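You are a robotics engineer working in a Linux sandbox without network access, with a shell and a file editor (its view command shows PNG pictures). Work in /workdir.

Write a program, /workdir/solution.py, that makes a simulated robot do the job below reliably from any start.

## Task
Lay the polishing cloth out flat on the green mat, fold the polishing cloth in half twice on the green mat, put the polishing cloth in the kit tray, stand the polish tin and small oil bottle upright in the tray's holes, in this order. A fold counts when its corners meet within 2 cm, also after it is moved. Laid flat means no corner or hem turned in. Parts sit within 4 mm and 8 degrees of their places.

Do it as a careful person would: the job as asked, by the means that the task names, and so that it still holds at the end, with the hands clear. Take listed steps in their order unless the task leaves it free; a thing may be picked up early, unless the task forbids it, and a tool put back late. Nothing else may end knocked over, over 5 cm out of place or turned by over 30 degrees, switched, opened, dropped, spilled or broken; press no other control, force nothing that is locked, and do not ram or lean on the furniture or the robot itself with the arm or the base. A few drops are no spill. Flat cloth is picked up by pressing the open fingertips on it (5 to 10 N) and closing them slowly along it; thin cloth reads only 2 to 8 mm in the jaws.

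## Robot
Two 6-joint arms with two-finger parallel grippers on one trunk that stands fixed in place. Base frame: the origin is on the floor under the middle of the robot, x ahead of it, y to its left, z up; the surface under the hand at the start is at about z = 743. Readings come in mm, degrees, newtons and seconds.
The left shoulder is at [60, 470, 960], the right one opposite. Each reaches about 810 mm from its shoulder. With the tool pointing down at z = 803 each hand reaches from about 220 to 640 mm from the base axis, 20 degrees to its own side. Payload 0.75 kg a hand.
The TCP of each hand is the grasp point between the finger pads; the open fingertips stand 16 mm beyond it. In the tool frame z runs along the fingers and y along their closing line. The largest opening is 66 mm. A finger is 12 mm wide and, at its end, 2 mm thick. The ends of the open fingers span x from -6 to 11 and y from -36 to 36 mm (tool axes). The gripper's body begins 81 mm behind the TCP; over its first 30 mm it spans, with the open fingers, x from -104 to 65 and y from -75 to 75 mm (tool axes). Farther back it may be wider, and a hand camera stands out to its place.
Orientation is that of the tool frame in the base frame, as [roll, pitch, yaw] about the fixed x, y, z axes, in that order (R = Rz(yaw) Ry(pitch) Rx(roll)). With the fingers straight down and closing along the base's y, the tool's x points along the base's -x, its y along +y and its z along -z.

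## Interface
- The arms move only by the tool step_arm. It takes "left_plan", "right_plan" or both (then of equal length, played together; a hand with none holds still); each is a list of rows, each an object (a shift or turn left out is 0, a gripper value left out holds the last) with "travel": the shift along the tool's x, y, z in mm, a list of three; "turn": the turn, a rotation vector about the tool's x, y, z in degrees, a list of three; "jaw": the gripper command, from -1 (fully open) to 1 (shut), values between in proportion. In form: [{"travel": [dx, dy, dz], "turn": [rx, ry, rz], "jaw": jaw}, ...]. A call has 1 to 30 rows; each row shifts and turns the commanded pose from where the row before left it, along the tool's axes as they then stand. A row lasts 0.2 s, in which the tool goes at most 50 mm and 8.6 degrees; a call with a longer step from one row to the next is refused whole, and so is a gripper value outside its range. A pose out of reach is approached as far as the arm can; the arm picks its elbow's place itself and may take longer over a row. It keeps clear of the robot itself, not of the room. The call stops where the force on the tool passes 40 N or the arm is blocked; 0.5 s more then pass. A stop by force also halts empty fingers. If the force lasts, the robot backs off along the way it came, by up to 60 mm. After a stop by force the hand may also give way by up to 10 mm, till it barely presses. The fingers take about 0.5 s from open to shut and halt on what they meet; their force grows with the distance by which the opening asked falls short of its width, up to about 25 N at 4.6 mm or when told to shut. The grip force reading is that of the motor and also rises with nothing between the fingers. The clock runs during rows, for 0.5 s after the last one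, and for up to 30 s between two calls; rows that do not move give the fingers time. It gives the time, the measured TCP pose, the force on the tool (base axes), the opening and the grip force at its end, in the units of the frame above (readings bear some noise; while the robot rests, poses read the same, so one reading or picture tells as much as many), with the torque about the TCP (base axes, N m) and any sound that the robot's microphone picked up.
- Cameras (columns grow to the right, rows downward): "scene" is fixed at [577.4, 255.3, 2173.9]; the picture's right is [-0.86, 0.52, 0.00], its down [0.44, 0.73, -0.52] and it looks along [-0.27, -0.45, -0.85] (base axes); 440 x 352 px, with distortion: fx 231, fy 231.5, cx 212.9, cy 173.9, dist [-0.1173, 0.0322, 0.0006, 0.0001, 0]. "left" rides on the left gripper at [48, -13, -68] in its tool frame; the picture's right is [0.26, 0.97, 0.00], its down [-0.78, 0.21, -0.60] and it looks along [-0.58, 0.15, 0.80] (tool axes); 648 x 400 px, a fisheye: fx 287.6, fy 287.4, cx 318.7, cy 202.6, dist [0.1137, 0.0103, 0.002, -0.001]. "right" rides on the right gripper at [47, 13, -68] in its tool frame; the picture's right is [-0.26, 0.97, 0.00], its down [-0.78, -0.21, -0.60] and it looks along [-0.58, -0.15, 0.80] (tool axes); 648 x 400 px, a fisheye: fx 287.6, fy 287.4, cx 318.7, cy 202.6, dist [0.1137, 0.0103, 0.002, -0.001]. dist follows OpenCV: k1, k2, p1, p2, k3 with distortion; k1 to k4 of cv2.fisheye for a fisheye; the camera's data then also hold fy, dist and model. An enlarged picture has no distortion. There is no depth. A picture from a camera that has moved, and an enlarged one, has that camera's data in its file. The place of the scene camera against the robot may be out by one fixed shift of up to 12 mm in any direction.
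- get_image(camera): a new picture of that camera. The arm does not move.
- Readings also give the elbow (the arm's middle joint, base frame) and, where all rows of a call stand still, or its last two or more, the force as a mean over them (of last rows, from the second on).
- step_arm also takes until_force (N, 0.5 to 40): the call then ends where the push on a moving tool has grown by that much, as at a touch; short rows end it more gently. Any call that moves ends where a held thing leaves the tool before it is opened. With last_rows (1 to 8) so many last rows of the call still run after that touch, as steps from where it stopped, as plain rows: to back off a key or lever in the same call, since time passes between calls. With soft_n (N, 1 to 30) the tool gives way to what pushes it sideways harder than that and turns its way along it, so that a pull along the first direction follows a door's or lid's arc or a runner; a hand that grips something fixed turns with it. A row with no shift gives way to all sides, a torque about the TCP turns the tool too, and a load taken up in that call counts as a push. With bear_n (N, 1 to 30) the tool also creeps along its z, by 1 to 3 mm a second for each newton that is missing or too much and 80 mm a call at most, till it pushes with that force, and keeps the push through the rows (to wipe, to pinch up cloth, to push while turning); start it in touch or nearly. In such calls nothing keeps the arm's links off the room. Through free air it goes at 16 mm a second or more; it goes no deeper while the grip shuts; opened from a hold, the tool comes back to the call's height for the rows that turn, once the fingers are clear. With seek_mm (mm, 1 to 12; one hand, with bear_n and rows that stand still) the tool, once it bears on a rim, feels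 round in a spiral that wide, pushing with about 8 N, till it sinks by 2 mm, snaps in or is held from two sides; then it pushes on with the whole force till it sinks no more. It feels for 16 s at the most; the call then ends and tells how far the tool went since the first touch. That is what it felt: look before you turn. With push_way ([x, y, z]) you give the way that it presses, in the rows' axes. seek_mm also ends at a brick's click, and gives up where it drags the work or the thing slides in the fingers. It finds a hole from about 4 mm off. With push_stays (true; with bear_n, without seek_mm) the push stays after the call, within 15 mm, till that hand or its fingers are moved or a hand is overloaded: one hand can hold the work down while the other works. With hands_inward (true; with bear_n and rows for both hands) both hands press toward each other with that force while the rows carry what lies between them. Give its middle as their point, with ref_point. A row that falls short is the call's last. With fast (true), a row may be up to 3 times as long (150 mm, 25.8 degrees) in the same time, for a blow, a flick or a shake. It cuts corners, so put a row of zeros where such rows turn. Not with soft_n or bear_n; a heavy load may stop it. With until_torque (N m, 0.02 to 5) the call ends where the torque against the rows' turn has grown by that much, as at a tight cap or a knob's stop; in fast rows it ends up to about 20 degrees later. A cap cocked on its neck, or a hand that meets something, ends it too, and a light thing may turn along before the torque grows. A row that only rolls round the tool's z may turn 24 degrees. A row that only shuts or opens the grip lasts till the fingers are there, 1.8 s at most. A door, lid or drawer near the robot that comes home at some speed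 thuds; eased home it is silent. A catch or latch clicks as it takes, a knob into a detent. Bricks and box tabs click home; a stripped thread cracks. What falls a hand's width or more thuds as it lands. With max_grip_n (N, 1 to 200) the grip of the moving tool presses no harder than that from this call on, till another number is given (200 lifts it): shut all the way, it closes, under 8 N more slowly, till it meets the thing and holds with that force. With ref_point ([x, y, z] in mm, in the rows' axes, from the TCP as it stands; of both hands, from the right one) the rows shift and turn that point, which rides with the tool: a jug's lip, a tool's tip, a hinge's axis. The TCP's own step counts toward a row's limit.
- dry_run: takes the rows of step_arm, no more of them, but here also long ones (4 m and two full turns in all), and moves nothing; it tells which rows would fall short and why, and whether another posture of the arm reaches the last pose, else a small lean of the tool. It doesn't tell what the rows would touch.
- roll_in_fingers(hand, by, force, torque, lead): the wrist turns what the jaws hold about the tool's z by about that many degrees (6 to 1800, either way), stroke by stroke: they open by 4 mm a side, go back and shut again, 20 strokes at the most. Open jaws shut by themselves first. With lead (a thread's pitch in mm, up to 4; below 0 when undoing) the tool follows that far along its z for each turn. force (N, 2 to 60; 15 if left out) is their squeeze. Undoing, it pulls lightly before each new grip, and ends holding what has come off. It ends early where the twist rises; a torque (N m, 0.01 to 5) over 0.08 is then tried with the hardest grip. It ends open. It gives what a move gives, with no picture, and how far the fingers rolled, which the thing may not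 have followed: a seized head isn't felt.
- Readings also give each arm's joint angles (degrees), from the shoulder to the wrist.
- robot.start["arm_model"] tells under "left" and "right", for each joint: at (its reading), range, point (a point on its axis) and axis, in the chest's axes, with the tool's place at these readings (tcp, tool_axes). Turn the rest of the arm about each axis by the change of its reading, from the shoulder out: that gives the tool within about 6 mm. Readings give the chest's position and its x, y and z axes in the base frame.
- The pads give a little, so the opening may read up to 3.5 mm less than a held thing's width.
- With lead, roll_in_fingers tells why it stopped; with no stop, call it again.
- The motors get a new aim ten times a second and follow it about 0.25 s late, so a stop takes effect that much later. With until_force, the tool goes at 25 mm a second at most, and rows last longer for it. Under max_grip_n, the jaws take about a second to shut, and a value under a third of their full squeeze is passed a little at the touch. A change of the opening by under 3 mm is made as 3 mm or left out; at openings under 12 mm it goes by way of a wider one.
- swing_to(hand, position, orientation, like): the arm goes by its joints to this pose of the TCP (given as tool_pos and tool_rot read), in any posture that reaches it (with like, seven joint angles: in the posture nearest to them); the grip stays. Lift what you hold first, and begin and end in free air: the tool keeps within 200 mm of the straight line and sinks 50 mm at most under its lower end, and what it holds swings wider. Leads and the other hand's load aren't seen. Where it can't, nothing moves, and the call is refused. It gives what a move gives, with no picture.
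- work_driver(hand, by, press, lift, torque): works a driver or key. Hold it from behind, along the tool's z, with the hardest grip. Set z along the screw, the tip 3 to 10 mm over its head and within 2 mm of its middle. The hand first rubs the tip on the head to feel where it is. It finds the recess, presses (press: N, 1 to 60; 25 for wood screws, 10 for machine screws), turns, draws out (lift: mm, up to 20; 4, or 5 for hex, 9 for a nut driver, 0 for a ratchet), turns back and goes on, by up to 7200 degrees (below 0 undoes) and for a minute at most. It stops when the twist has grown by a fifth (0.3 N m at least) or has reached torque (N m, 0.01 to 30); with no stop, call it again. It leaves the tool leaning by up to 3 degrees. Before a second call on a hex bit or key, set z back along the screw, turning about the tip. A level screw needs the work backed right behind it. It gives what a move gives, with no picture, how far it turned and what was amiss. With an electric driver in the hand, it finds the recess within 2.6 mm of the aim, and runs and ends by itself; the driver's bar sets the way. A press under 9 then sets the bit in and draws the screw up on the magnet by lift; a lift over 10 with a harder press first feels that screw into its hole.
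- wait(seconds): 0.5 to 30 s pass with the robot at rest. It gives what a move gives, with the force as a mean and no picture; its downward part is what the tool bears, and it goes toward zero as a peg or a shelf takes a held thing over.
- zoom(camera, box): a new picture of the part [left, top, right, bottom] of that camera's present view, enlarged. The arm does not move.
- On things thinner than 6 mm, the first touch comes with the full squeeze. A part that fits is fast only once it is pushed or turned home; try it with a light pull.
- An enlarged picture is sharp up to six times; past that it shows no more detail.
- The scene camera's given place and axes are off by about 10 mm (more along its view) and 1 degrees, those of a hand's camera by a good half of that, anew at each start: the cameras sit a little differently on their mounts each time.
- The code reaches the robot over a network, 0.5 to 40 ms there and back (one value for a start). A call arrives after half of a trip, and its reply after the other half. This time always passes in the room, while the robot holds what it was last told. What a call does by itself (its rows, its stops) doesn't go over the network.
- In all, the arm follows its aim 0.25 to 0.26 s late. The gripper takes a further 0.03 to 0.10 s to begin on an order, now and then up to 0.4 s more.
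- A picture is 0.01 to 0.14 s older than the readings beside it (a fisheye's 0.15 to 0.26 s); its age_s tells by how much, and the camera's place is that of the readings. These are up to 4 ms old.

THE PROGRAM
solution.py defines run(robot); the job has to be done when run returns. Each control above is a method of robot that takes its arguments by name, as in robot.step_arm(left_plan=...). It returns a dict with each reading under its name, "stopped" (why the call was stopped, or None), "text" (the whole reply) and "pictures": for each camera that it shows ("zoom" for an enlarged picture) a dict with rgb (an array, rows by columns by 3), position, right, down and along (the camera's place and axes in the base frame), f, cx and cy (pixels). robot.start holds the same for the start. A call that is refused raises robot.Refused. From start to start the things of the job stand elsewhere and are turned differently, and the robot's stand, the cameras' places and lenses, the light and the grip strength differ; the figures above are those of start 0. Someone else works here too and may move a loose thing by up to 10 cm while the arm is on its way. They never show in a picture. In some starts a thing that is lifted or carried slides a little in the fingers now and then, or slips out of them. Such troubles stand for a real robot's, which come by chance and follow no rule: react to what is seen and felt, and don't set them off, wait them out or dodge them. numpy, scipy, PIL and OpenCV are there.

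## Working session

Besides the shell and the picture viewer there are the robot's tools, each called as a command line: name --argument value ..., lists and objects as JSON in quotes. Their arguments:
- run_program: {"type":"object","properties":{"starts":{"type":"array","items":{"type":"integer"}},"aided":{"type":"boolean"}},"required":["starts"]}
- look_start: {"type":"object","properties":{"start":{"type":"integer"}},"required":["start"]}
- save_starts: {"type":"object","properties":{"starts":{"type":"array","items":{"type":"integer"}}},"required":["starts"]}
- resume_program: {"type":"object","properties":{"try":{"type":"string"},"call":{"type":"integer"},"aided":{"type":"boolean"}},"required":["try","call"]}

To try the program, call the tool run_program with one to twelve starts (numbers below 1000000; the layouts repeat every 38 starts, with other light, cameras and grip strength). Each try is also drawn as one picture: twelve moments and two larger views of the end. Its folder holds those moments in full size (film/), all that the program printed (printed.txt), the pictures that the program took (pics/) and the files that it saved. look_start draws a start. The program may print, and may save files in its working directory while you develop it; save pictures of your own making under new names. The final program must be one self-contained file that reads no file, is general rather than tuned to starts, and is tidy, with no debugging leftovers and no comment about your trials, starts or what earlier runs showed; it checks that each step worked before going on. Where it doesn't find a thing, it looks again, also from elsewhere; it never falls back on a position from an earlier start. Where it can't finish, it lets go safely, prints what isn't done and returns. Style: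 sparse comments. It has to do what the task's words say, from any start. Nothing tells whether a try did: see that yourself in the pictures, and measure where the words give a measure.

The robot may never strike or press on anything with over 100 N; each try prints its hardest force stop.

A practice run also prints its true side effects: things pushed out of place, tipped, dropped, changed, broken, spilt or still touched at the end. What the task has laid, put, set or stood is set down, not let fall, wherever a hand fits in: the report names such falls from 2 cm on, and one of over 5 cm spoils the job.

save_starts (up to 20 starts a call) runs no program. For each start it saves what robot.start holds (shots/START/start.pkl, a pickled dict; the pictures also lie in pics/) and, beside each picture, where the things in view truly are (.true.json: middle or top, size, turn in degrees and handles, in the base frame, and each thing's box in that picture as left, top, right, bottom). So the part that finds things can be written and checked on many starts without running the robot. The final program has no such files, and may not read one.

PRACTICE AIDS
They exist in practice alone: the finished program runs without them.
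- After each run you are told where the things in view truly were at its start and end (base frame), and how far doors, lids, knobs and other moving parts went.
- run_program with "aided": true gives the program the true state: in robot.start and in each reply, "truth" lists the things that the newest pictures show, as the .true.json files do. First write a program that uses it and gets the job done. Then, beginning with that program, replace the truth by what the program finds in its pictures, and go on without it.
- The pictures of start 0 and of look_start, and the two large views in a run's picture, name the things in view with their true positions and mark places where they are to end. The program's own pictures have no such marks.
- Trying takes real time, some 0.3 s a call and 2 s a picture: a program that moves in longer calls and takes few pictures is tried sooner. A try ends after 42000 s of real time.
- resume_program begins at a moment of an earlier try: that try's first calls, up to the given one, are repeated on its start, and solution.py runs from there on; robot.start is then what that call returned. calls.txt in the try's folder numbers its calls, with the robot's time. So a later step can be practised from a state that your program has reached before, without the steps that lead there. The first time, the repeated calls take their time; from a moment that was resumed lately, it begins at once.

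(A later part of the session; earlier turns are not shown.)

```bash
cd /workdir; cat src/e_clothsight.py; cat dev/hook.py dev/fx.py dev/e27.py dev/e28.py dev/e20.py
```

```text
# ---------------------------------------------------------------- seeing the cloth

class ClothMap:
    """A view laid onto the mat's plane at 1 mm a pixel, with the cloth and its hem marked."""

    HALF = 360
    LEVEL = 2.0

    def __init__(self, view, centre=(0, 0)):
        self.view = view
        self.origin = np.round(centre[:2]) - self.HALF
        places = np.moveaxis(np.mgrid[:2 * self.HALF, :2 * self.HALF], 0, -1) + self.origin
        pixels = view.project(np.dstack([places, np.full(places.shape[:2], self.LEVEL)])).astype(np.float32)
        layers = np.dstack([view.over_red, view.over_blue, view.light]).astype(np.float32)
        self.over_red, self.over_blue, self.light = cv2.split(cv2.remap(layers, pixels, None, cv2.INTER_LINEAR))
        warm = (self.over_blue - self.over_red > 0.72) & (self.over_red < 0.1) & (self.light > 2.9)
        yellow = warm & (self.over_blue > 0.85) & (self.over_red > -0.35)
        wood = grow(shrink((self.over_blue + 0.8 * self.over_red < 0.43) & (self.over_red < -0.05), 3), 3)
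        labels, count = ndimage.label(warm & ~wood & grow(yellow, 9))
        votes = np.bincount(labels[yellow], minlength=count + 1)
        self.cloth = (votes > max(150, 0.02 * votes.max()))[labels]
        self.bare = ~self.cloth & (self.light > 2.9) & ((self.over_red > 0.3) | (self.light > 4.3))
        self.area = self.cloth.sum()
        redness = -self.over_red / np.maximum(self.over_blue - self.over_red, 0.5)
        self.redness = redness - (np.median(redness[self.cloth]) if self.area else 0)
        self.hem = np.clip((self.redness - 0.05) / 0.12, 0, 1) * grow(self.cloth, 1)

    def sample(self, layer, points):
        index = np.moveaxis(np.asarray(points) - self.origin, -1, 0)
        return ndimage.map_coordinates(np.asarray(layer, np.float32), index, order=1)

    def points(self):
        return np.argwhere(self.cloth) + self.origin

    def outline(self):
        """The outline at 1 mm steps, anticlockwise, with its inward normals."""
        contours, _ = cv2.findContours(self.cloth.astype(np.uint8), cv2.RETR_EXTERNAL, cv2.CHAIN_APPROX_NONE)
        ring = max(contours, key=cv2.contourArea)[:, 0, ::-1].astype(np.float32)
        ring = ring if cv2.contourArea(ring, True) > 0 else ring[::-1]
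        ring = ndimage.gaussian_filter1d(ring, 1.2, axis=0, mode="wrap")
        run = np.r_[0, np.cumsum(norm(np.diff(ring, axis=0)))]
        ring = np.stack([np.interp(np.arange(run[-1]), run, c) for c in ring.T], 1) + self.origin
        return ring, perp(unit(np.roll(ring, -4, 0) - np.roll(ring, 4, 0)))

    def edges(self):
        """The points of the outline that have bare ground beside them, with their inward normals."""
        if self.area < 500:
            return np.zeros((2, 0, 2))
        ring, normals = self.outline()
        free = self.sample(self.bare, ring - 5 * normals) > 0.5
        return ring[free], normals[free]

    def border(self, point, inward, reach):
        """How far inward of a point the edge runs that faces this way near it; or None."""
        ring, normals = self.edges()
        depths = (ring - point) @ inward
        near = (np.abs((ring - point) @ perp(inward)) < 14) & (np.abs(depths) < reach) & (normals @ inward > 0.75)
        return np.median(depths[near]) if near.sum() > 8 else None

    def corner(self, guess, ways, reach):
        """The corner near a guess whose hems run along these two ways; or None."""
        for span in (reach + 20, 24):
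            offsets = [self.border(guess + span * other, way, reach) for way, other in (ways, ways[::-1])]
            if None in offsets:
                return None
            guess = guess + np.dot(offsets, ways)
        return guess


class Spots:
    """Places along a map's outline, graded by how likely a pinch there takes one hem alone."""

    PITCH = 4

    def __init__(self, sheet, other):
        self.sheet = sheet
        self.openness = min(sheet.area, other.area) / CLOTH ** 2
        ring, inward = sheet.outline()
        depths = np.arange(1, 5)[:, None, None]

        def nearby(values, size=13):
            return ndimage.uniform_filter1d(values.astype(float), size, mode="wrap")

        def angle(near, far):
            ahead, behind = (np.roll(ring, far * s, 0) - np.roll(ring, near * s, 0) for s in (-1, 1))
            return (bearing(behind) - bearing(ahead)) % 360

        hem = sheet.sample(sheet.hem, ring + depths * inward).max(0)
        bare = sheet.sample(sheet.bare, ring - (2 * depths + 4) * inward).mean(0)
        creases = np.clip(np.hypot(*np.gradient(blur(sheet.light, 1.0))) / 0.06 - 0.5, 0, 1)
        flaws = sheet.sample(np.where(sheet.cloth, np.maximum(sheet.hem, creases), 1),
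                             ring + np.arange(8, 24, 2)[:, None, None] * inward).mean(0)
        raised = cKDTree(other.outline()[0]).query(ring)[0]
        grade = nearby(hem) * nearby(bare) * np.exp(-3 * nearby(flaws) - ((angle(0, 12) - 178) / 50) ** 2)
        grade *= (0.25 + 0.75 * np.exp(-(nearby(raised) / 5) ** 2)) * (1 - nearby(other.sample(other.bare, ring + 5 * inward)))
        corner = nearby(hem, 41) * np.exp(-((angle(4, 18) - 88) / 30) ** 2)
        notch = np.clip((angle(2, 14) - 200) / 70, 0, 0.85)
        self.points, self.inward, self.hem, self.grade, self.corner, self.notch = (
            a[::self.PITCH] for a in (ring, inward, nearby(hem, 5), grade, corner, notch))

    def hold(self, index, sense):
        """A spot and the way inward; or the corner just behind it, and also the way along the hem."""
        point, inward = self.points[index], self.inward[index]
        ways = np.array([inward, -sense * perp(inward)])
        behind = self.corner.take(index - sense * np.arange(13), mode="wrap")
        beside = self.grade.take(index - sense * (np.argmax(behind) - 7), mode="wrap")
        cornered = behind.max() > 0.4 and beside > 0.5 * self.grade[index]
        corner = self.sheet.corner(point - np.argmax(behind) * self.PITCH * ways[1], ways, 10) if cornered else None
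        return (point, ways[:1]) if corner is None else (corner, ways)

    def runs(self):
        """Pairs of spots that may share a hem: their indices, their distance along it, and their worth."""
        count = len(self.points)
        first = np.arange(count)[:, None]
        steps = np.arange(min(count // 2, 380 // self.PITCH))
        last = (first + steps) % count
        hem = np.cumsum(self.hem[last], 1) / (steps + 1)
        breaks = np.roll(np.maximum.accumulate(np.maximum(self.corner, self.notch)[last] * (steps > 2), 1), 2, 1)
        length = np.broadcast_to(steps * self.PITCH, last.shape)
        worth = np.interp(length, [90, 200, 245, 270, 310, 380], [0, 0.6, 0.8, 1, 1, 0.6])
        worth *= np.abs(hem) ** 1.5 * (1 - breaks) * np.sqrt(np.abs(self.grade[first] * self.grade[last]))
        worth *= np.minimum(norm(self.points[last] - self.points[first]) / (length + 1), 1) ** (14 * max(self.openness - 0.27, 0))
        return np.broadcast_to(first, last.shape).ravel(), last.ravel(), length.ravel(), worth.ravel()


class Patch:
    """The cloth as a four-sided patch, from maps that share their origin."""

    def __init__(self, sheets):
        whole = copy.copy(sheets[0])
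        whole.cloth = np.any([sheet.cloth for sheet in sheets], 0)
        whole.cloth &= ~np.any([shrink(sheet.bare, 1) for sheet in sheets], 0)
        whole.hem = np.max([sheet.hem for sheet in sheets], 0)
        ring, inward = whole.outline()
        box = cv2.boxPoints(cv2.minAreaRect(ring.astype(np.float32)))
        self.corners = box[np.argsort(bearing(box - box.mean(0)))].astype(float)
        for _ in range(2):
            nearest = np.argmin(self.depths(ring), 1)
            if np.bincount(nearest, minlength=4).min() > 20:
                lines = np.array([cv2.fitLine(ring[nearest == side].astype(np.float32), cv2.DIST_L1, 0, 0.01, 0.01)[:, 0]
                                  for side in range(4)], float)
                lines = np.c_[perp(lines[:, :2]), -(perp(lines[:, :2]) * lines[:, 2:]).sum(1)]
                meets = np.cross(np.roll(lines, 1, 0), lines)
                if np.abs(meets[:, 2]).min() > 0.7:
                    self.corners = meets[:, :2] / meets[:, 2:]
        self.sheets = sheets
        self.ring = ring
        self.centre = self.corners.mean(0)
        self.middles = (np.roll(self.corners, -1, 0) + self.corners) / 2
        self.middles += np.diag(self.depths(ring[cKDTree(ring).query(self.middles)[1]]))[:, None] * self.inward
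        self.sides = norm(np.roll(self.corners, -1, 0) - self.corners)
        self.area = whole.cloth.sum()
        self.blunt = cKDTree(ring).query(self.corners)[0]
        self.ragged = np.abs(self.depths(ring).min(1)).max()
        hem = whole.sample(whole.hem, ring + np.arange(0, 6)[:, None, None] * inward).max(0) > 0.4
        self.hemmed = np.bincount(nearest, hem, 4) / (np.bincount(nearest, minlength=4) + 1e-9)
        strays = np.sort(self.depths(np.argwhere(whole.cloth & (whole.hem > 0.7)) + whole.origin).min(1))
        self.stray = strays[-15] if len(strays) > 15 else 0.0

    @property
    def inward(self):
        return perp(unit(np.roll(self.corners, -1, 0) - self.corners))

    def depths(self, points):
        """How far inside each of the sides the points lie."""
        return ((points[:, None] - self.corners) * self.inward).sum(-1)

    @property
    def unevenness(self):
        """Below 1 if the cloth lies open with no corner or hem turned in."""
        return max((CLOTH - self.sides.min()) / 14, self.blunt.max() / 11, self.ragged / 10,
                   (1 - self.hemmed.min()) / 0.12, self.stray / 13)

# ======== development hooks (never part of the final program)
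import pickle, time, os, sys, traceback
np.set_printoptions(precision=1,suppress=True,linewidth=200)
class Spy:
    def __init__(s,robot):
        s.r=robot; s.start=robot.start; s.Refused=robot.Refused; s.last=dict(robot.start); s.n=0; s.f=open('log.txt','w'); s.t0=time.time(); s.rig=None; s.mat=None
        os.makedirs('v',exist_ok=True); s.note_truth(robot.start)
    def note_truth(s,r):
        for t in r.get('truth',[]):
            if t['name']=='green mat': s.mat=np.array(t['top'])
            if t['name']=='kit tray' and 'top' in t and s.mat is None: s.mat=np.array(t['top'])+[79,385,-2]
    def __getattr__(s,name):
        def f(**k):
            try: r=getattr(s.r,name)(**k)
            except s.Refused as e: s.log('STOP refused',name,e); raise
            s.n+=1; s.last.update(r); s.note_truth(r)
            if name in('get_image','zoom'): s.pic=list(r['pictures'].values())[0]
            if r.get('stopped'): s.log('STOP',name,r['stopped'][:60])
            if 'out of reach' in r.get('text',''): s.log('STOP short',r['text'].split('out of reach')[1][30:130])
            return r
        return f
    def log(s,*a): print('[%d t%.0f r%.0f]'%(s.n,s.last.get('clock',0),time.time()-s.t0),*a,file=s.f,flush=True)
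    def truth(s,name='polishing cloth',key='own_corners'):
        for t in s.last.get('truth',[]):
            if t['name']==name and key in t:
                v=np.array(t[key]); return v-s.mat if v.ndim and v.shape[-1]==3 and key!='size' else v
SPY=None
def log(*a): SPY.log(*a)
def _dump(kind,hand,view):
    p={k:v for k,v in SPY.pic.items() if k!='rgb'}
    cv2.imwrite('v/%04d_%s.png'%(SPY.n,hand),view.rgb[...,::-1])
    pickle.dump(dict(p=p,pose=view.pose,cast=view.cast,hand=hand,kind=kind,truth=SPY.last.get('truth'),mat=SPY.mat,arms={h:(a.pose,a.gap,a.eye) for h,a in SPY.rig.arms.items()},stack=[f.name for f in traceback.extract_stack()[-7:-2]]),open('v/%04d_%s.pkl'%(SPY.n,hand),'wb'))
_look,_zoom=Rig.look,Rig.zoom
def look_(self,hand,*a,**k):
    arm=self.arms[hand]; before=arm.pose@arm.eye; n=len(self.calibration.shots[hand]); tip=np.linalg.inv(arm.eye)
    v=_look(self,hand,*a,**k); _dump('look',hand,v)
    d=((v.pose-before)@tip)[:3,3]
    if VERB or norm(d)>3 and n>6: log('look',hand,'learnt' if len(self.calibration.shots[hand])>n else 'NOT learnt',d)
    return v
def zoom_(self,hand,*a,**k):
    v=_zoom(self,hand,*a,**k); _dump('zoom',hand,v); return v
Rig.look,Rig.zoom=look_,zoom_
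VERB=False
def checkpoint(rig,tag,**extra):
    d={k:v for k,v in rig.__dict__.items() if k!='robot'}
    pickle.dump((d,SPY.n,SPY.mat,SPY.start,extra),open('ck_%d.pkl'%SPY.n,'wb')); log('CHECKPOINT',tag)
def begin(robot,ck=None):
    global SPY
    SPY=Spy(robot)
    if ck is None: rig=Rig(SPY); extra={}
    else:
        d,SPY.n,SPY.mat,SPY.start,extra=_Un(open('/workdir/runs/'+ck,'rb')).load()
        rig=Rig.__new__(Rig); rig.__dict__.update(d); rig.robot=SPY
        for a in rig.arms.values():
            if not hasattr(a,'posture'): a.posture=list(robot.start.get(a.hand+'_joint angles',SPY.start[a.hand+'_joint angles']))
            if not hasattr(a,'low'): a.low=np.maximum(a.limits[:,0]+4,[-120,-30,32,-100,14,-168]); a.high=np.minimum(a.limits[:,1]-2,[120,70,165,100,124,168])
            if not hasattr(a,'bias'): a.bias=np.zeros(6); a.command=a.command-a.SAG*a.burden(a.goal); a.lead=np.sign(a.lead)
    SPY.rig=rig; SPY.extra=extra
    return rig
class _Un(pickle.Unpickler):
    def find_class(s,m,n): return globals()[n] if n in globals() and isinstance(globals()[n],type) and not m.startswith(('numpy','scipy')) else super().find_class(m,n)
import types as _t
_m=_t.ModuleType('devmod'); sys.modules['devmod']=_m
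for _k,_v in list(globals().items()):
    if isinstance(_v,type) and _v.__module__==Rig.__module__ and _v is not Rig: _v.__module__='devmod'; setattr(_m,_k,_v)
Rig.__module__='devmod'; _m.Rig=Rig
def snap(tag='',c=(0,0,60),half=(270,270,80)):
    """scene zoom for my own eyes"""
    p=SPY.start['pictures']['scene']; T=SPY.rig.arms['left'].base@camera_frame(p)
    u=Lens(p).pixels(apply(np.linalg.inv(T),np.array(c)+np.array(list(itertools.product((-1,1),repeat=3)))*half))
    m=u.mean(0); u=m+(u-m)*.72
    r=SPY.zoom(camera='scene',box=[int(x) for x in (*np.maximum(u.min(0),0),*np.minimum(u.max(0),[440,352]))])
    os.makedirs('s',exist_ok=True); cv2.imwrite('s/%04d_%s.png'%(SPY.n,tag),r['pictures']['zoom']['rgb'][...,::-1])
    t=SPY.truth()
    log('snap',tag,None if t is None else t.astype(int).tolist(),SPY.truth(key='lies_open'),'gaps',[a.gap for a in SPY.rig.arms.values()])
def true_things(rig):
    for t in SPY.start.get('truth',[]):
        if 'foot_top_z' in t and t['name'] in('polish tin','small oil bottle'): rig.things[t['name']]=((np.array(t['centre'])-SPY.mat)[:2],np.array(t['size'][:2])/2,t['foot_top_z'][1]-743)
    rig.things['tray']=(np.array([-40,-385.]),np.array([143,104.]),27)
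def guarded(f):
    def run(robot):
        try: f(robot)
        except Exception as e:
            log(traceback.format_exc()); print('EXC',repr(e)[:200])
    return run
def traced(cls,name,fmt=None):
    f=getattr(cls,name)
    def g(self,*a,**k):
        r=f(self,*a,**k); log(name,fmt(self,r,*a) if fmt else r); return r
    setattr(cls,name,g)
def gaps_(): return [a.gap for a in SPY.rig.arms.values()]
def yt(T): return T[:3,3].astype(int).tolist(),int(bearing(-T[:2,0])),int(np.degrees(np.arccos(-T[2,2])))
traced(ClothWork,'pinch',lambda s,r,P,*a:(r,gaps_(),[(h[0],*yt(T)) for h,T in P.items()],'W'+''.join(str(len(w)) for w in a[1].values())))
traced(ClothWork,'lay_out',lambda s,r,*a:(r,int(a[-1]),int(s.bar[4]),gaps_()))
traced(ClothWork,'trail')
traced(Rig,'jaws',lambda s,r,H,*a:[(h[0],(s.arms[h].pose-s.arms[h].target)[:3,3],s.arms[h].force.round(),s.arms[h].gap,SPY.last[h+'_grip_force']) for h in H])
def ps(P): return 'u%.2f'%P.unevenness,P.sides.round(),'b',P.blunt.round(),'r%.0f s%.0f a%.2f'%(P.ragged,P.stray,P.area/CLOTH**2),(P.hemmed*100).round()
_send=Rig.send
def send_(self,joints,*a,**k):
    r=_send(self,joints,*a,**k)
    with open('send.pkl','ab') as f:
        for h in joints:
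            m=self.arms[h]; pickle.dump(dict(n=SPY.n,h=h,cmd=m.command,q=m.joints,goal=m.goal,lead=m.lead,F=m.force,gap=m.gap,T=m.target,P=m.pose,stop=r,rows=np.array(joints[h]),by=[x.name for x in traceback.extract_stack()[-7:-1]]),f)
    return r
Rig.send=send_
_pi=Patch.__init__
def pi_(s,*a,**k): _pi(s,*a,**k); t=SPY.truth(); s.sheets[0].view.rgb.shape[:2]!=(400,648) and log('patch',*ps(s),None if t is None else t.astype(int).tolist(),SPY.truth(key='lies_open'))
Patch.__init__=pi_
_rel=ClothWork.release
def rel_(s,hands,*a,**k):
    if SNAP:
        for h in hands: s.rig.look(h,False)
    return _rel(s,hands,*a,**k)
ClothWork.release=rel_; SNAP=True
_feas=Rig.feasible
def feas_(s,poses,slack=0.0):
    ok=_feas(s,poses,slack)
    if slack and not np.all(ok):
        J={h:s.arms[h].solve(T) for h,T in poses.items()}; i=np.argmin(ok)
        log('INFEASIBLE rows',np.flatnonzero(~ok),'of',len(ok),'apart %.0f'%s.apart(J).min(),[(h,T[i,:3,3],J[h][i],'m%.0f r%.0f'%(s.arms[h].margin(T).min(),s.room(h,J[h]).min())) for h,T in poses.items()])
    return ok
Rig.feasible=feas_
_cl=climb; QS=[0]
def climb(*a): r=_cl(*a); QS.append(round(float(r[1]),2)); return r
def tf(part):
    t=SPY.truth(part.name,'centre'); return None if t is None else (t-[0,0,part.height/2],SPY.truth(part.name,'tilt'))
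traced(Part,'find',lambda s,r,*a:(s.name,r,QS[-1],tf(s)))
_ft=fit_tray
def fit_tray(*a): r=_ft(*a); log('tray',r[0][:2,3],'%.1f q%.2f'%(bearing(r[0][:2,0]),r[1])); return r
traced(Rig,'settle',lambda s,r,h,T,*a:(s.arms[h].pose-T)[:3,3])
traced(Rig,'seek',lambda s,r,h:(s.arms[h].pose[:3,3],SPY.last['text'][:300]))
for _n in('grasp','carry','set_down','insert'): traced(KitWork,_n,lambda s,r,h,*a:(h,r,s.arms[h].gap,s.arms[h].pose[:3,3],s.arms[h].force))
traced(KitWork,'seated')
traced(ClothWork,'fold',lambda s,r,*a:bool(r)); traced(ClothWork,'find_edge',lambda s,r,h,g,w:(h,r-g)); traced(ClothWork,'pack',lambda s,r,*a:r)
traced(ClothWork,'unpack')
import glob
def run_no(): return max(int(os.path.basename(d)[:3]) for d in glob.glob('/workdir/runs/[0-9]*') if os.path.exists(d+'/film.png'))+1
def peek(rig,hand,point,yaw,slant,dist=200,half=45):
    arm=rig.arms[hand]; point=at(point,3)
    for dy in (0,10,-10,20,-20,30,-30):
        for row in (90,60,120):
            T=rig.viewpoint(hand,point,dist,yaw+dy,slant,row)
            if rig.feasible({hand:T}) and T[2,3]>28:
                rig.swing({hand:T},{hand:FULL_GAP}); return rig.zoom(hand,rig.look(hand),np.vstack([ring_of(point,half,z) for z in(0,15)]))
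    log('nopeek',yaw,slant)
def ridge(W,poses,gap,hold,press,stride=np.zeros(2)):
    rig=W.rig; above=lambda z:{h:shifted(T,z*UP) for h,T in poses.items()}
    rig.swing(above(65),dict.fromkeys(poses,gap))
    rig.move(above(16),70,dict.fromkeys(poses,gap),rest=1,close=True); rig.trim(poses); rig.move(above(0),30,close=True)
    share=np.arange(1,13)/12
    J={h:W.arms[h].solve(np.array([shifted(T,k*at(stride,0)) for k in share])) for h,T in poses.items()}
    rig.jaws(poses,[gap]*2,[press/2,press]); off=[(W.arms[h].pose-W.arms[h].target)[:3,3].round(1).tolist() for h in poses]
    rig.follow(J,dict.fromkeys(poses,gap+(hold-gap)*share[1::2].repeat(2)),press)
    rig.jaws(poses,[hold]*3,[press,press,0])
    rig.move({h:shifted(T,at(stride,20)) for h,T in poses.items()},60,close=True)
    return off
def ridge_poses(W,P,b,tilt,depth=10,off=0):
    side=np.argmax(P.inward@heading(b-90)); out={}
    for h in HANDS:
        k=side-2+SIDE[h]; p=P.middles[k]+depth*P.inward[k]+off*P.inward[side]
        for t in tilt+np.array([0,-5,5,-10,10,-15,15,-20,20,25,30,35,-25,-30,-35]):
            T=hand_pose(at(p+4*np.sign(t)*P.inward[k],1+6*abs(np.sin(np.radians(t)))),bearing(P.inward[k]),t)
            if W.rig.clear_above(h,T): out[h]=T; break
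        else: raise Failure('no pose '+h)
        if t!=tilt: print(h,'tilt',t)
    return out
def report(tag,W,ahead,o,z=False):
    SPY.get_image(camera='scene'); C=SPY.truth(); R=np.c_[(C[:,:2]-o[:2])@ahead,(C[:,:2]-o[:2])@perp(ahead),C[:,2]-(o[2] if z else 0)]
    print(tag,R.round().astype(int).tolist(),'MIS %.0f'%norm(C[:,None]-C).max(),gaps_())
def lay(W,poses,end,b,way,speed=70,top=185):
    first=W.bar; ahead=heading(b-90)*np.sign(way[0][0])
    grips={h:rot_z(-first[3])@T[:3,:3] for h,T in poses.items()}
    rows=[(*first[:2],120,*first[3:]),(*first[:2],top,*first[3:])]
    W.carry(bar_poses(rows,grips),90); W.rig.read(SPY.wait(seconds=.5)); report('hang',W,heading(first[3]-90),W.bar,True)
    rows=[(*end+s*heading(b-90),z,b,first[4]+1,p) for s,z,p in way]
    W.carry(bar_poses(rows[:1],grips),90); W.rig.read(SPY.wait(seconds=1.0))
    print('pitch',[round(np.degrees(np.arcsin(abs(a.pose[2,1])))) for a in W.arms.values()],end=' ')
    W.carry(bar_poses(rows[1:],grips),speed)
    W.release(HANDS,-ahead); report('laid',W,ahead,end)
    return ahead
@guarded
def run(robot):
    global SNAP; SNAP=False
    rig=begin(robot,'040_start10/ck_58.pkl'); W=ClothWork(rig); P=SPY.extra['P']
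    poses=ridge_poses(W,P,90,20); print(ridge(W,poses,31,2.2,4))
    end=np.array([-10,-60.]); ahead=lay(W,poses,end,165,[(205,178,-35),(150,125,-35),(45,30,-35),(0,11,-35)])
    W.extent=hull_of(end+68*ahead+np.array([a*85*ahead+b*165*perp(ahead) for a in(-1,1) for b in(-1,1)]),20)
    P=W.survey(); checkpoint(rig,'strip',P=P); print(SPY.n)
@guarded
def run(robot):
    global SNAP; SNAP=False
    v=[(35,0,0),(35,25,-35),(0,25,-35)][run_no()-65]; tilt,stride,pitch=v; print(v)
    rig=begin(robot,'064_start10/ck_81.pkl'); W=ClothWork(rig); P=SPY.extra['P']
    poses=ridge_poses(W,P,75,tilt); print(ridge(W,poses,60,5.5,3,stride*heading(-15)))
    for h in HANDS: rig.look(h,False)
    end=np.array([-80,0.]); lay(W,poses,end,90,[(190,165,pitch),(138,115,pitch),(45,30,-35),(0,11,-35)],60)
    snap('',(0,0,0),(120,120,20))
@guarded
def run(robot):
    global SNAP
    SNAP=False
    rig=begin(robot); rig.calibrate(); true_things(rig); W=ClothWork(rig); W.TRIES=7; K=KitWork(rig); K.tray=frame([-40,-385,0])
    P=W.spread(); checkpoint(rig,'flat',P=P); SNAP=True
    if not W.attempt(W.fold,P,FOLDS[0]): return
    P=W.survey(); checkpoint(rig,'strip',P=P)
    if not W.attempt(W.fold,P,FOLDS[1]): return
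    P=W.survey(); c=P.corners[np.argmax(P.corners[:,1])]; rig.withdraw(['right'])
    peek(rig,'left',c-[0,10],-70,25,220); peek(rig,'left',c-[0,10],-60,62); rig.withdraw()
    K.locate_tray(); checkpoint(rig,'packet',P=P,tray=K.tray)
    if P.area<.3*CLOTH**2 and W.attempt(W.pack,P,K.tray):
        well=apply(K.tray,WELL); P=Patch([ClothMap(rig.inspect('right',box_of(well,WELL_HALF)),well)]); checkpoint(rig,'packed',P=P,tray=K.tray)
```

```bash
cd /workdir; cat src/g_kitsight.py src/h_kit.py; cat dev/e13.py
```

```text
# ---------------------------------------------------------------- seeing the kit

BENCH = -3.0
TRAY_TOP = 27.0
TRAY_FLOOR = 2.0
HOLE_DEPTH = 14.0
TRAY_HALF = np.array([155.0, 116.0])
WELL = np.array([-39.0, 0.0, 0.0])
WELL_HALF = np.array([110.0, 110.0])


class Part:
    """A round thing that stands upright, known by the colours along some of its rings."""

    def __init__(self, name, radius, height, grip, hole, play, rings):
        self.name, self.radius, self.height, self.grip = name, radius, height, grip
        self.hole, self.play, self.rings = at(hole, TRAY_TOP), play, rings

    def find(self, view, near=None, within=25.0, held=False):
        """The middle of the part's foot, or None."""
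        red = np.clip((-view.over_red - 0.25) / 0.6, 0, 1) * (view.over_blue < 0.7)
        brown = np.clip((-view.over_red - 0.12) / 0.25, 0, 1) * np.clip((view.over_red + 1.2) / 0.2, 0, 1)
        grey = np.exp(-(view.over_red ** 2 + (view.over_blue - 0.15) ** 2) / 0.2 ** 2)
        layers = {"red": red, "brown": brown, "grey": grey}
        layers.update({"not " + colour: 1 - layer for colour, layer in layers.items()})

        def score(feet, _=None):
            facing = bearing(view.pose[:3, 3] - feet)[:, None]
            shares = []
            for colour, rings in self.rings.items():
                z, radius, angle = np.array([(z, radius, side * angle) for z, radius, *arc in rings
                                             for angle in np.arange(*arc, 12) for side in (-1, 1)]).T
                ring = radius[:, None] * heading(facing + angle)
                points = feet[:, None] + np.dstack([ring, np.broadcast_to(z, ring.shape[:2])])
                shares.append(view.sample(layers[colour], points).mean(1))
            return np.prod(shares, 0)

        colour, rings = next(iter(self.rings.items()))
        level = BENCH if near is None else near[2]
        seen = view.ground(np.argwhere(grow(layers[colour] > 0.7, 3))[::3, ::-1], level + rings[0][0])
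        cells = np.unique(np.round(seen[norm(seen - view.pose[:3, 3]) < 700, :2] / 12), axis=0)
        cells = np.unique((4 * cells[:, None] + np.argwhere(np.ones((9, 9))) - 4).reshape(-1, 2), axis=0)
        feet = np.c_[3 * cells, np.where((near is None) & (np.abs(3 * cells) < MAT_HALF).all(1), 0, level)]
        feet = feet if near is None else feet[norm(feet - near) < within]
        if not len(feet):
            return None
        foot, quality = climb(score, feet[np.argmax(score(feet))], [1, 1, 1.5 * held], [1.5, 1, 0.6, 0.4, 0.2])
        return foot if quality > (0.36 if near is None else 0.2) else None


# rings by colour: height, radius, and arc to either side of the direction toward the camera
TIN = Part("polish tin", 27.5, 28.0, 17.0, (111.3, 72.5), 2.0, {
    "red": [(28, 21, 6, 180), (28, 23, 6, 180), (28, 23.9, 6, 180)],
    "not red": [(28, 24.9, 6, 180), (28, 26, 6, 180)]})
BOTTLE = Part("small oil bottle", 16.0, 75.0, 30.0, (111.3, -82.0), 1.5, {
    "brown": [(55, 12.5, 6, 115), (60, 10.8, 6, 100), (48.5, 15.5, 6, 55)],
    "grey": [(75, 8.6, 6, 180), (64.5, 9.2, 6, 75), (45.5, 16, 6, 55), (43, 16, 6, 55)],
    "not grey": [(75, 10.3, 114, 180), (61.5, 9.8, 6, 70)],
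    "not brown": [(50, 16.5, 70, 130), (45.5, 16, 6, 60), (64, 9.2, 6, 75)]})


def tray_edges(eye):
    """Points on the tray's edges in its own frame, the way off the wood, and which are its outline."""
    points, normals = [], []
    for centre, half in ((np.zeros(2), TRAY_HALF), (WELL[:2], -WELL_HALF)):
        for normal in np.round(heading(np.arange(4) * 90)):
            points.append(centre + half * (normal + perp(normal) * np.linspace(-0.95, 0.95, 30)[:, None]))
            normals.append(np.tile(normal, (30, 1)))
    for part in (TIN, BOTTLE):
        normals.append(heading(np.arange(30) * 12))
        points.append(part.hole[:2] - (part.radius + part.play) * normals[-1])
    points, normals = np.vstack(points), np.vstack(normals)
    outline = np.arange(len(points)) < 120
    walls = outline & (((eye[:2] - points) * normals).sum(1) > 0)
    return np.c_[points, np.where(walls, BENCH, TRAY_TOP)], np.c_[normals, np.zeros(len(points))], outline


def fit_tray(view, guess, scales, steps):
    """The tray's pose near a guess, and the share of its edges that are seen there."""
    points, normals, outline = tray_edges(apply(np.linalg.inv(guess), view.pose[:3, 3]))

    def score(moves, step):
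        poses = guess @ frame(moves[:, :3], rot_z(moves[:, 3]))
        sides = [(points + side * max(0.7 * step, 0.5) * normals) @ np.swapaxes(poses[:, :3, :3], 1, 2)
                 + poses[:, None, :3, 3] for side in (-1, 1)]
        colour = np.diff([view.sample(view.over_red, side[:, outline]) for side in sides], axis=0)[0]
        shade = -np.diff([view.sample(view.light, side[:, ~outline]) for side in sides], axis=0)[0]
        return np.tanh(np.maximum(np.c_[colour, shade], 0) / 0.2).mean(1)

    move, quality = climb(score, np.zeros(4), scales, steps)
    return guess @ frame(at(move, 0), rot_z(move[3])), quality


def find_tray(view):
    """The tray's pose, with x toward its holes, from a view of all of it; or None."""
    wood = shrink((np.hypot(view.over_red + 0.17, 0.6 * (view.over_blue - 0.36)) < 0.15) & (view.light > 3.9), 1)
    if not wood.any():
        return None
    labels, _ = ndimage.label(grow(wood, 5))
    pixels = np.argwhere(grow(wood & (labels == np.argmax(np.bincount(labels[wood]))), 1))[:, ::-1]
    centre, size, angle = cv2.minAreaRect(view.ground(pixels, TRAY_TOP)[:, :2].astype(np.float32))
    if np.abs(np.sort(size)[::-1] - 2 * TRAY_HALF).max() > 35:
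        return None
    fits = [fit_tray(view, frame(at(centre, 0), rot_z(angle + 90 * (size[1] > size[0]) + turn)),
                     [1, 1, 0, 0.25], [5, 3, 1.5, 0.8, 0.4]) for turn in (0, 180)]
    pose, quality = max(fits, key=lambda fit: fit[1])
    return pose if quality > 0.4 else None
# ---------------------------------------------------------------- packing the tin and the bottle

class KitWork:
    """Finds the tray and the parts, and stands the parts in their holes."""

    # where to look, in turn: middle and half size
    AREAS = [((0, 310), (230, 60)), ((0, -370), (200, 130)), ((0, 0), (230, 230)), ((-130, 330), (130, 130)),
             ((150, 330), (150, 130)), ((-80, -420), (170, 200)), ((100, -420), (220, 200)), ((300, 0), (90, 300))]

    def __init__(self, rig):
        self.rig = rig
        self.arms = rig.arms
        self.feet = {}
        self.tray = None
        self.relay = at(np.clip(rig.front - [70, 0], 60 - MAT_HALF, MAT_HALF - 60), 0)

    def views(self, areas):
        for centre, half in areas:
            hand = self.rig.nearer(centre)
            self.rig.withdraw([OTHER[hand]])
            view = self.rig.inspect(hand, box_of(centre, half))
            if view:
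                yield view

    def note(self, part, foot):
        self.feet[part] = foot
        self.rig.things[part.name] = (foot[:2], np.full(2, part.radius), foot[2] + part.height)

    def locate(self, *parts):
        """Looks for the parts where they were last seen, then all over the bench."""
        missing = list(parts)
        for view in self.views([(self.feet[part], (110, 110)) for part in parts if part in self.feet] + self.AREAS):
            for part in missing[:]:
                foot = part.find(view)
                if foot is not None:
                    self.note(part, foot)
                    missing.remove(part)
            if not missing:
                return
        raise Failure(f"the {missing[0].name} was not found standing on the bench")

    def locate_tray(self):
        last = [] if self.tray is None else [(self.tray[:2, 3], self.rig.things["tray"][1] + 27)]
        for view in self.views(last + sorted(self.AREAS, key=lambda area: area[0][1] >= 0)):
            self.tray = find_tray(view)
            if self.tray is not None:
                self.rig.things["tray"] = (self.tray[:2, 3], np.abs(self.tray[:2, :2]) @ TRAY_HALF - 12, TRAY_TOP)
                return
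        raise Failure("the kit tray was not found")

    def grip_poses(self, hand, part, goal):
        """Hand poses that hold the part where it stands and with its foot at goal; or None."""
        arm, rise = self.arms[hand], part.grip * UP
        turns, tilts = (a.ravel() for a in np.meshgrid(np.arange(-120, 121, 15), np.arange(0, 41, 5)))
        picks = hand_pose(self.feet[part] + rise, arm.outward(self.feet[part]) + turns, tilts)
        drops = hand_pose(goal + rise, arm.outward(goal), tilts)
        self.rig.things.pop(part.name)
        ok = self.rig.clear_above(hand, picks) & self.rig.clear_above(hand, drops)
        cost = tilts / 10 + (turns / 70) ** 2 - np.minimum(self.rig.room(hand, arm.solve(picks)), 45) / 8
        self.note(part, self.feet[part])
        best = np.argmin(cost + 99 * ~ok)
        return (picks[best], drops[best]) if ok[best] else None

    def grasp(self, hand, part, pose):
        """Grips the part; returns its foot's place in the hand, or None."""
        rig, arm = self.rig, self.arms[hand]
        over = shifted(pose, (part.height - part.grip + 14) * UP)
        rig.swing({hand: shifted(over, 45 * UP)}, {hand: FULL_GAP})
        rig.settle(hand, over, 3)
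        foot = part.find(rig.look(hand, learn=False), self.feet[part], 15)
        if foot is None:
            return None
        rig.things.pop(part.name)
        rig.settle(hand, shifted(over, foot - self.feet[part]), 1.2)
        if rig.move({hand: shifted(pose, foot - self.feet[part])}, 50, close=True):
            return None
        rig.jaws([hand], 2 * part.radius + np.array([8, 4, 0, -10, -10]))
        return apply(np.linalg.inv(arm.pose), foot) if self.holding(hand, part) else None

    def holding(self, hand, part):
        return abs(self.arms[hand].gap - 2 * part.radius + 1.5) < 5

    def carry(self, hand, part, inhand, pose):
        """Carries the part just clear of everything till the hand is 12 mm above this pose."""
        rig, first = self.rig, self.arms[hand].target
        start, end = apply(first, inhand), apply(pose, inhand)
        ways = []
        for via in [(start + end) / 2, *ring_of(start, 80), *ring_of(end, 80)]:
            feet = np.vstack([np.linspace(a, b, int(norm(b - a) / 15) + 2) for a, b in ((start, via), (via, end))])
            tops = [top * (norm(np.maximum(np.abs(feet[:, :2] - centre) - half, 0)) < part.radius + 18)
                    for centre, half, top in rig.things.values()]
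            feet[:, 2] = ndimage.maximum_filter1d(np.max(tops, 0), 3) + 12
            run = np.r_[0, np.cumsum(norm(np.diff(feet, axis=0)))]
            turns = rot_z(wrap(bearing(pose[:, 1]) - bearing(first[:, 1])) * np.clip((run - 50) / max(run[-1] - 90, 1), 0, 1))
            poses = frame(feet, turns @ first[:3, :3]) @ frame(-inhand)
            ways.append((feet[:, 2].sum() + 20 * feet[:, 2].max() + 1e4 * (~rig.feasible({hand: poses})).sum(), poses))
        stopped = rig.move({hand: min(ways, key=lambda way: way[0])[1]}, 110, ease=True)
        self.feet[part] = apply(self.arms[hand].pose, inhand)
        return not stopped and self.holding(hand, part)

    def set_down(self, hand, part, inhand, pose):
        """Stands the held part on the mat, where both hands reach it."""
        if not self.carry(hand, part, inhand, pose):
            return False
        self.rig.move({hand: shifted(pose, 7 * UP)}, 30)
        self.rig.trim([hand])
        self.rig.move({hand: shifted(pose, -1.5 * UP)}, 20)
        self.feet[part] = at(apply(self.arms[hand].pose, inhand), 0)
        return True

    def insert(self, hand, part, inhand):
        """Lowers the part from just above its hole into it; tells whether it went down."""
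        rig, arm = self.rig, self.arms[hand]
        for attempt in range(4):
            view = rig.look(hand, learn=False)
            foot = part.find(view, apply(arm.pose, inhand), 15, held=True)
            tray, quality = fit_tray(view, self.tray, [1, 1, 0, 0], [1.5, 0.8, 0.4, 0.2])
            if quality < 0.1 or not self.holding(hand, part):
                return False
            inhand = inhand if foot is None else apply(np.linalg.inv(arm.pose), foot)
            rim = shifted(arm.target, apply(tray, part.hole) - apply(arm.target, inhand))
            rig.settle(hand, shifted(rim, 5 * UP), 0.7)
            rig.move({hand: shifted(rim, -7 * UP)}, 20, close=True)
            if arm.pose[2, 3] > rim[2, 3] - 3.5 and attempt:
                rig.seek(hand)
            if arm.pose[2, 3] < rim[2, 3] - 3.5:
                rig.move({hand: shifted(rim, -(HOLE_DEPTH + 2) * UP)}, 20, close=True)
                if arm.pose[2, 3] < rim[2, 3] - HOLE_DEPTH + 5:
                    return True
            rig.move({hand: shifted(rim, 12 * UP)}, 40, close=True)
        return False

    def let_go(self, hand, part):
        pose = self.arms[hand].target
        self.rig.jaws([hand], [2 * part.radius + 1, 2 * part.radius + 7, FULL_GAP])
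        self.rig.move({hand: shifted(pose, (part.height - part.grip + 35) * UP)}, 70, ease=True, close=True)
        self.rig.trim([hand])
        self.note(part, self.feet[part])

    def seated(self, part, view):
        """Whether the view shows the part on the floor of its hole."""
        tray, _ = fit_tray(view, self.tray, [1, 1, 0, 0], [1.5, 0.8, 0.4])
        seat = apply(tray, part.hole) - HOLE_DEPTH * UP
        foot = part.find(view, seat)
        return foot is not None and norm(foot - seat) < part.play + 2

    def stow(self, part):
        """Stands the part in its hole, by way of the mat if the tray's hand cannot reach it."""
        self.locate(part)
        for _ in range(8):
            packer = self.rig.nearer(self.tray[:2, 3])
            hand = packer if self.grip_poses(packer, part, self.relay) else OTHER[packer]
            if hand == packer:
                self.locate_tray()
            hole = apply(self.tray, part.hole)
            poses = self.grip_poses(hand, part, hole if hand == packer else self.relay)
            if poses is None:
                raise Failure(f"the {part.name} is out of reach")
            self.rig.withdraw([OTHER[hand]])
            inhand = self.grasp(hand, part, poses[0])
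            placed = inhand is not None
            if placed and hand == packer:
                placed = self.carry(hand, part, inhand, poses[1])
                if placed and self.insert(hand, part, inhand):
                    self.feet[part] = hole - HOLE_DEPTH * UP
                elif placed:
                    turn = rot_z(self.arms[hand].outward(self.relay) - self.arms[hand].outward(hole))
                    placed = self.set_down(hand, part, inhand, frame(self.relay + part.grip * UP, turn @ poses[1][:3, :3]))
            elif placed:
                placed = self.set_down(hand, part, inhand, poses[1])
            self.let_go(hand, part)
            view = self.rig.look(hand, learn=False)
            self.rig.withdraw([hand])
            if self.seated(part, view):
                return
            if not placed:
                self.locate(part)
        raise Failure(f"the {part.name} could not be stood in its hole")
@guarded
def run(robot):
    rig=begin(robot); rig.calibrate(); K=KitWork(rig); K.locate(TIN,BOTTLE); K.locate_tray()
    t=[t for t in SPY.start['truth'] if t['name']=='polishing cloth'][0]; C=np.array(t['corners']+t['own_corners']+[t['centre']])-SPY.mat
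    C=np.vstack([(a+b)/2 for a in C for b in C])[:,:2]; G=np.argwhere(np.ones((39,41)))*10-[190,200]
    far=np.maximum(*[norm(G-a.root) for a in rig.arms.values()]); d=norm(G[:,None]-C).min(1)
    K.relay=at(G[np.argmax(np.minimum(d,85)-np.maximum(far-570,0)*.5-99*(G[:,0]+SPY.mat[0]<300)-far*.01)],0); log('relay',K.relay)
    checkpoint(rig,'k',K={k:v for k,v in K.__dict__.items() if k in('tray','relay')})
    K.stow(TIN); K.stow(BOTTLE); print('done')
```

```bash
cd /workdir/dev; cat t54.py dry.py off.py ed.py sp.py t43.py; ls ../runs | tail -20
```

```text
# hang fold dry test
from t42 import *
for s in (7,10,1,26,21,2,3,0,25,18):
    o=[]
    for dx,turn in ((0,0),(-10,5),(10,-5))[:int(sys.argv[1])]:
        rig=ideal(s); W=ClothWork(fake(rig)); r=[]; _p,_r,_s=W.pinch,W.release,rig.steer
        W.pinch=lambda P,*a,**k:(r.extend(['%d/%d'%(yt(T)[0],np.degrees(np.arcsin(-T[2,0]))) for T in P.values()]),_p(P,*a,**k))[1]
        def steer(ways):
            out=_s(ways); e=[int(norm(vec_rot(np.reshape(ways[h],(-1,4,4))[-1,:3,:3].T@out[h][-1,:3,:3]))) for h in out]
            if max(e)>10: r.append('L'+','.join(map(str,e)))
            return out
        rig.steer=steer
        W.find_edge=lambda h,g,w:g; rig.look=lambda *a,**k:None
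        try:
            r.append('ok' if W.fold(patch(W.place+[dx,0],[163,163],turn),FOLDS[0]) else 'NO'); rig.withdraw()
            r.append('ok' if W.fold(patch(W.extent.mean(0)[:2]+[dx,0],[165,80],turn),FOLDS[1]) else 'NO'); rig.withdraw()
            r.append('ok' if W.pack(patch(W.extent.mean(0)[:2]+[dx,0],[85,81],bearing(FOLDS[1].ahead)+turn),frame([-40,-385,0])) else 'NO'); rig.withdraw()
        except Failure as e: r.append(str(e)[:12])
        o.append(' '.join(map(str,r)))
    print(s,' | '.join(o))
# kinematic stand-in for resumed experiments: dry.py run  (exec solution.py; pictures are the start's)
import sys,os,pickle,glob,types,numpy as np
os.makedirs('/tmp/dry',exist_ok=True); os.chdir('/tmp/dry')
G={'__name__':'sol'}; exec(compile(open('/workdir/solution.py').read(),'/workdir/solution.py','exec'),G)
meta=pickle.load(open(sorted(f for f in glob.glob('/workdir/runs/%s/v/*.pkl'%sys.argv[1]) if int(os.path.basename(f)[:4])<=int(sys.argv[2]))[-1],'rb'))
class R:
    start={}; Refused=Exception
    def __getattr__(s,n):
        def f(**k):
            r={'stopped':None,'text':'','truth':meta['truth']}; spy=G['SPY']
            for h in('left','right'):
                for row in k.get(h+'_plan',[]):
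                    assert np.linalg.norm(row['travel'])<=50 and np.linalg.norm(row['turn'])<=8.6,row
                    if 'jaw' in row: spy.rig.arms[h].gap=max(2,33*(1-row['jaw']))
                spy.rig.arms[h].joints=spy.rig.arms[h].goal.copy()
            if 'camera' in k: r['pictures']={('zoom' if n=='zoom' else k['camera']):dict(spy.start['pictures'][k['camera']],rgb=np.zeros((400,648,3),np.uint8))}
            return r
        return f
G['run'](R()); print(open('log.txt').read()[-int(sys.argv[3]) if len(sys.argv)>3 else -500:])
import sys,glob,pickle,os,time
sys.path.insert(0,'/workdir'); sys.path.insert(0,'/workdir/dev')
from full import *
from mont import mont
np.set_printoptions(precision=2,suppress=True,linewidth=190)
def load(f):
    f=f[:-4]; d=pickle.load(open(f+'.pkl','rb')); p=dict(d['p']); p['rgb']=cv2.imread(f+'.png')[...,::-1].copy()
    v=View(p,d['pose'],d['cast']); v.meta=d; v.name=f.split('/')[-3].replace('start','')+'/'+f.split('/')[-1]; return v
def meta(f): return pickle.load(open(f[:-4]+'.pkl','rb'))
def files(pat,kind=None,fn=None):
    return [f for f in sorted(glob.glob('/workdir/runs/'+pat+'/v/*.pkl')) if (kind is None or meta(f)['kind']==kind) and (fn is None or fn in meta(f)['stack'])]
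def truth(v,name='polishing cloth',key='own_corners'):
    for t in v.meta['truth'] or []:
        if t['name']==name and key in t:
            x=np.array(t[key]); return x-v.meta['mat'] if x.ndim and x.shape[-1]==3 else x
def line(im,v,a,b,col,n=60):
    for u in v.project(np.linspace(a,b,n)): cv2.circle(im,(int(u[0]),int(u[1])),1,col,-1)
def show(ims,cols,w,h,labels=None,name='a'): cv2.imwrite('/workdir/pics/%s.png'%name,mont(ims,cols,w,h,labels))
def sends(run):
    f=open('/workdir/runs/%s/send.pkl'%run,'rb'); o=[]
    while 1:
        try: o.append(pickle.load(f))
        except EOFError: return o
import types,full
_m=types.ModuleType('devmod'); sys.modules['devmod']=_m; _m.__dict__.update(full.__dict__)
def rig_of(run,k=-1):
    f=sorted(glob.glob('/workdir/runs/%s/ck_*.pkl'%run),key=lambda f:int(f.split('_')[-1][:-4]))[k]
    r=Rig.__new__(Rig); r.__dict__.update(pickle.load(open(f,'rb'))[0])
    for a in r.arms.values():
        if not hasattr(a,'low'): a.low=np.maximum(a.limits[:,0]+4,[-120,-30,32,-100,14,-168]); a.high=np.minimum(a.limits[:,1]-2,[120,70,165,100,124,168])
    return r
def yt(T): return int(bearing(-T[:2,0])),int(np.degrees(np.arccos(-T[2,2])))
import json
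def ideal(s):
    st=pickle.load(open('/workdir/shots/%d/start.pkl'%s,'rb')); rig=Rig(types.SimpleNamespace(start=st)); T={}
    for f in glob.glob('/workdir/shots/%d/pics/*.true.json'%s):
        for t in json.load(open(f))['things']: T.setdefault(t['name'],{}).update(t)
    if 'green mat' not in T: return None
    mat=np.array(T['green mat']['top']); rig.mat=mat
    for a in rig.arms.values(): a.base=frame(-mat); a.goal=a.solve(a.home)
    for n in('polish tin','small oil bottle'):
        if n in T: t=T[n]; rig.things[n]=((np.array(t['centre'])-mat)[:2],np.array(t['size'][:2])/2,t['foot_top_z'][1]-743)
    rig.things['tray']=(np.array([-40,-385.]),np.array([155,116.]),27); return rig
def rep(f,old,new,n=1):
    f='/workdir/'+f; s=open(f).read(); assert s.count(old)>=1,('missing',old[:60]); assert n is None or s.count(old)==n,('many',old[:60]); open(f,'w').write(s.replace(old,new))
def cut(f,a,b,new):
    f='/workdir/'+f; s=open(f).read(); i=s.index(a); j=s.index(b,i+1) if b else len(s); open(f,'w').write(s[:i]+new+s[j:])
def add(f,new): open('/workdir/'+f,'a').write(new)
# compact summary of runs: sp.py 'RUN*' [verbose from fold on]
import sys,glob,re,os,ast,numpy as np
def mis(C,a):
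    C=np.array(C,float); D=np.linalg.norm(C[:,None]-C,axis=-1)
    return [int(x) for x in min([D[0,1],D[2,3]],[D[0,3],D[1,2]],key=sum)] if a>.38 else int(D.max())
for d in sorted(sum([glob.glob('/workdir/runs/'+p) for p in sys.argv[1].split(',')],[])):
    o=[]; folding=False
    for l in open(d+'/log.txt'):
        m=re.match(r'\[(\d+) t(\d+) r\d+\] (\w+) ?(.*)',l)
        if not m:
            if re.match(r'[\w.]*(Error|Failure|Refused)',l): o.append(l.strip()[-70:])
            continue
        n,t,k,r=m.groups(); c=lambda s:re.sub(r' +',' ',re.sub(r"[(),']|\.(?=[ \]])|np\.|_(?= )",'',s)).replace('[ ','[')
        if k=='patch':
            u=float(re.match(r'u([\d.]+)',r)[1]); a=float(re.search(r' a(\d\.\d+)',r)[1]); T=re.search(r'\[\[.*\]\]',r)
            if folding: o.append('<%s %s MIS %s>'%(n,c(r[r.index('['):T.start() if T else r.rindex(']')+1]),T and mis(ast.literal_eval(T[0]),a)))
            else: o.append('<%s a%.2f%s>'%(n,a,' u%.1f'%u if u<3 else ''))
        elif k=='pinch': o.append('p'+''.join(re.findall(r'W(\d+)',r))+c(re.search(r'\[.*?\]',r)[0]))
        elif k=='lay_out': folding=False; o.append('lay'+('' if 'True' in r else 'FAIL')+'/'.join(c(r).split()[1:3]))
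        elif k in('fold','pack','trail','unpack','seated','insert','lifts_stack'): folding=k in('fold','pack'); o.append(k+('FAIL' if 'False' in r else ''))
        elif k=='STOP' and 'held thing' not in r: o.append('STOP%s %s'%(n,re.sub(r'^short.*row \d+:','',r)[:50]))
        elif k=='INFEASIBLE': o.append('INF%s %s'%(n,' '.join(re.findall(r'apart -?\d+|m-?\d+ r-?\d+',r))))
    print(os.path.basename(d)[9:]+':',*o,'t'+t)
# surveyed cloth after a logged event with the true corners: t43 'RUN*' event halfx halfy scale cols [which view]
from off import *
from t23 import rect
import re
ims=[];lab=[]; hx,hy,s,cols=map(float,sys.argv[3:7])
for run in sorted(sum([glob.glob('/workdir/runs/'+p) for p in sys.argv[1].split(',')],[])):
    run=os.path.basename(run); F=files(run,'zoom'); on=False
    for l in open('/workdir/runs/%s/log.txt'%run):
        if re.search(r'\] '+sys.argv[2],l): on=True
        m=re.match(r'\[(\d+) .*\] patch u([\d.]+)',l)
        if m and on:
            on=False; n=int(m[1]); v=load([f for f in F if int(os.path.basename(f)[:4])<=n][-1]); c=ClothMap(v).points(); c=(c.min(0)+c.max(0))/2
            im=cv2.resize(rect(v,c[0]-hx,c[0]+hx,c[1]-hy,c[1]+hy,3,2*s),None,fx=.5,fy=.5,interpolation=cv2.INTER_AREA); T=truth(v)
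            for t,col in zip(T if T is not None else [],((255,0,0),(0,0,255),(255,255,255),(255,0,255))):
                u=(int((c[1]+hy-t[1])*s),int((c[0]+hx-t[0])*s)); cv2.circle(im,u,2,col,-1); cv2.putText(im,'%d'%t[2],(u[0]+3,u[1]+11),0,.35,col,1)
            ims.append(im); lab.append('%s/%d'%(run[9:],n))
show(ims,int(cols),int(2*hy*s),int(2*hx*s),lab); print(len(ims))
062_start10
063_start10
064_start10
065_start10
066_start10
067_start10
068_start0
068_start1
068_start10
068_start11
068_start18
068_start2
068_start20
068_start21
068_start25
068_start26
068_start3
068_start7
069_start10
070_start11
```

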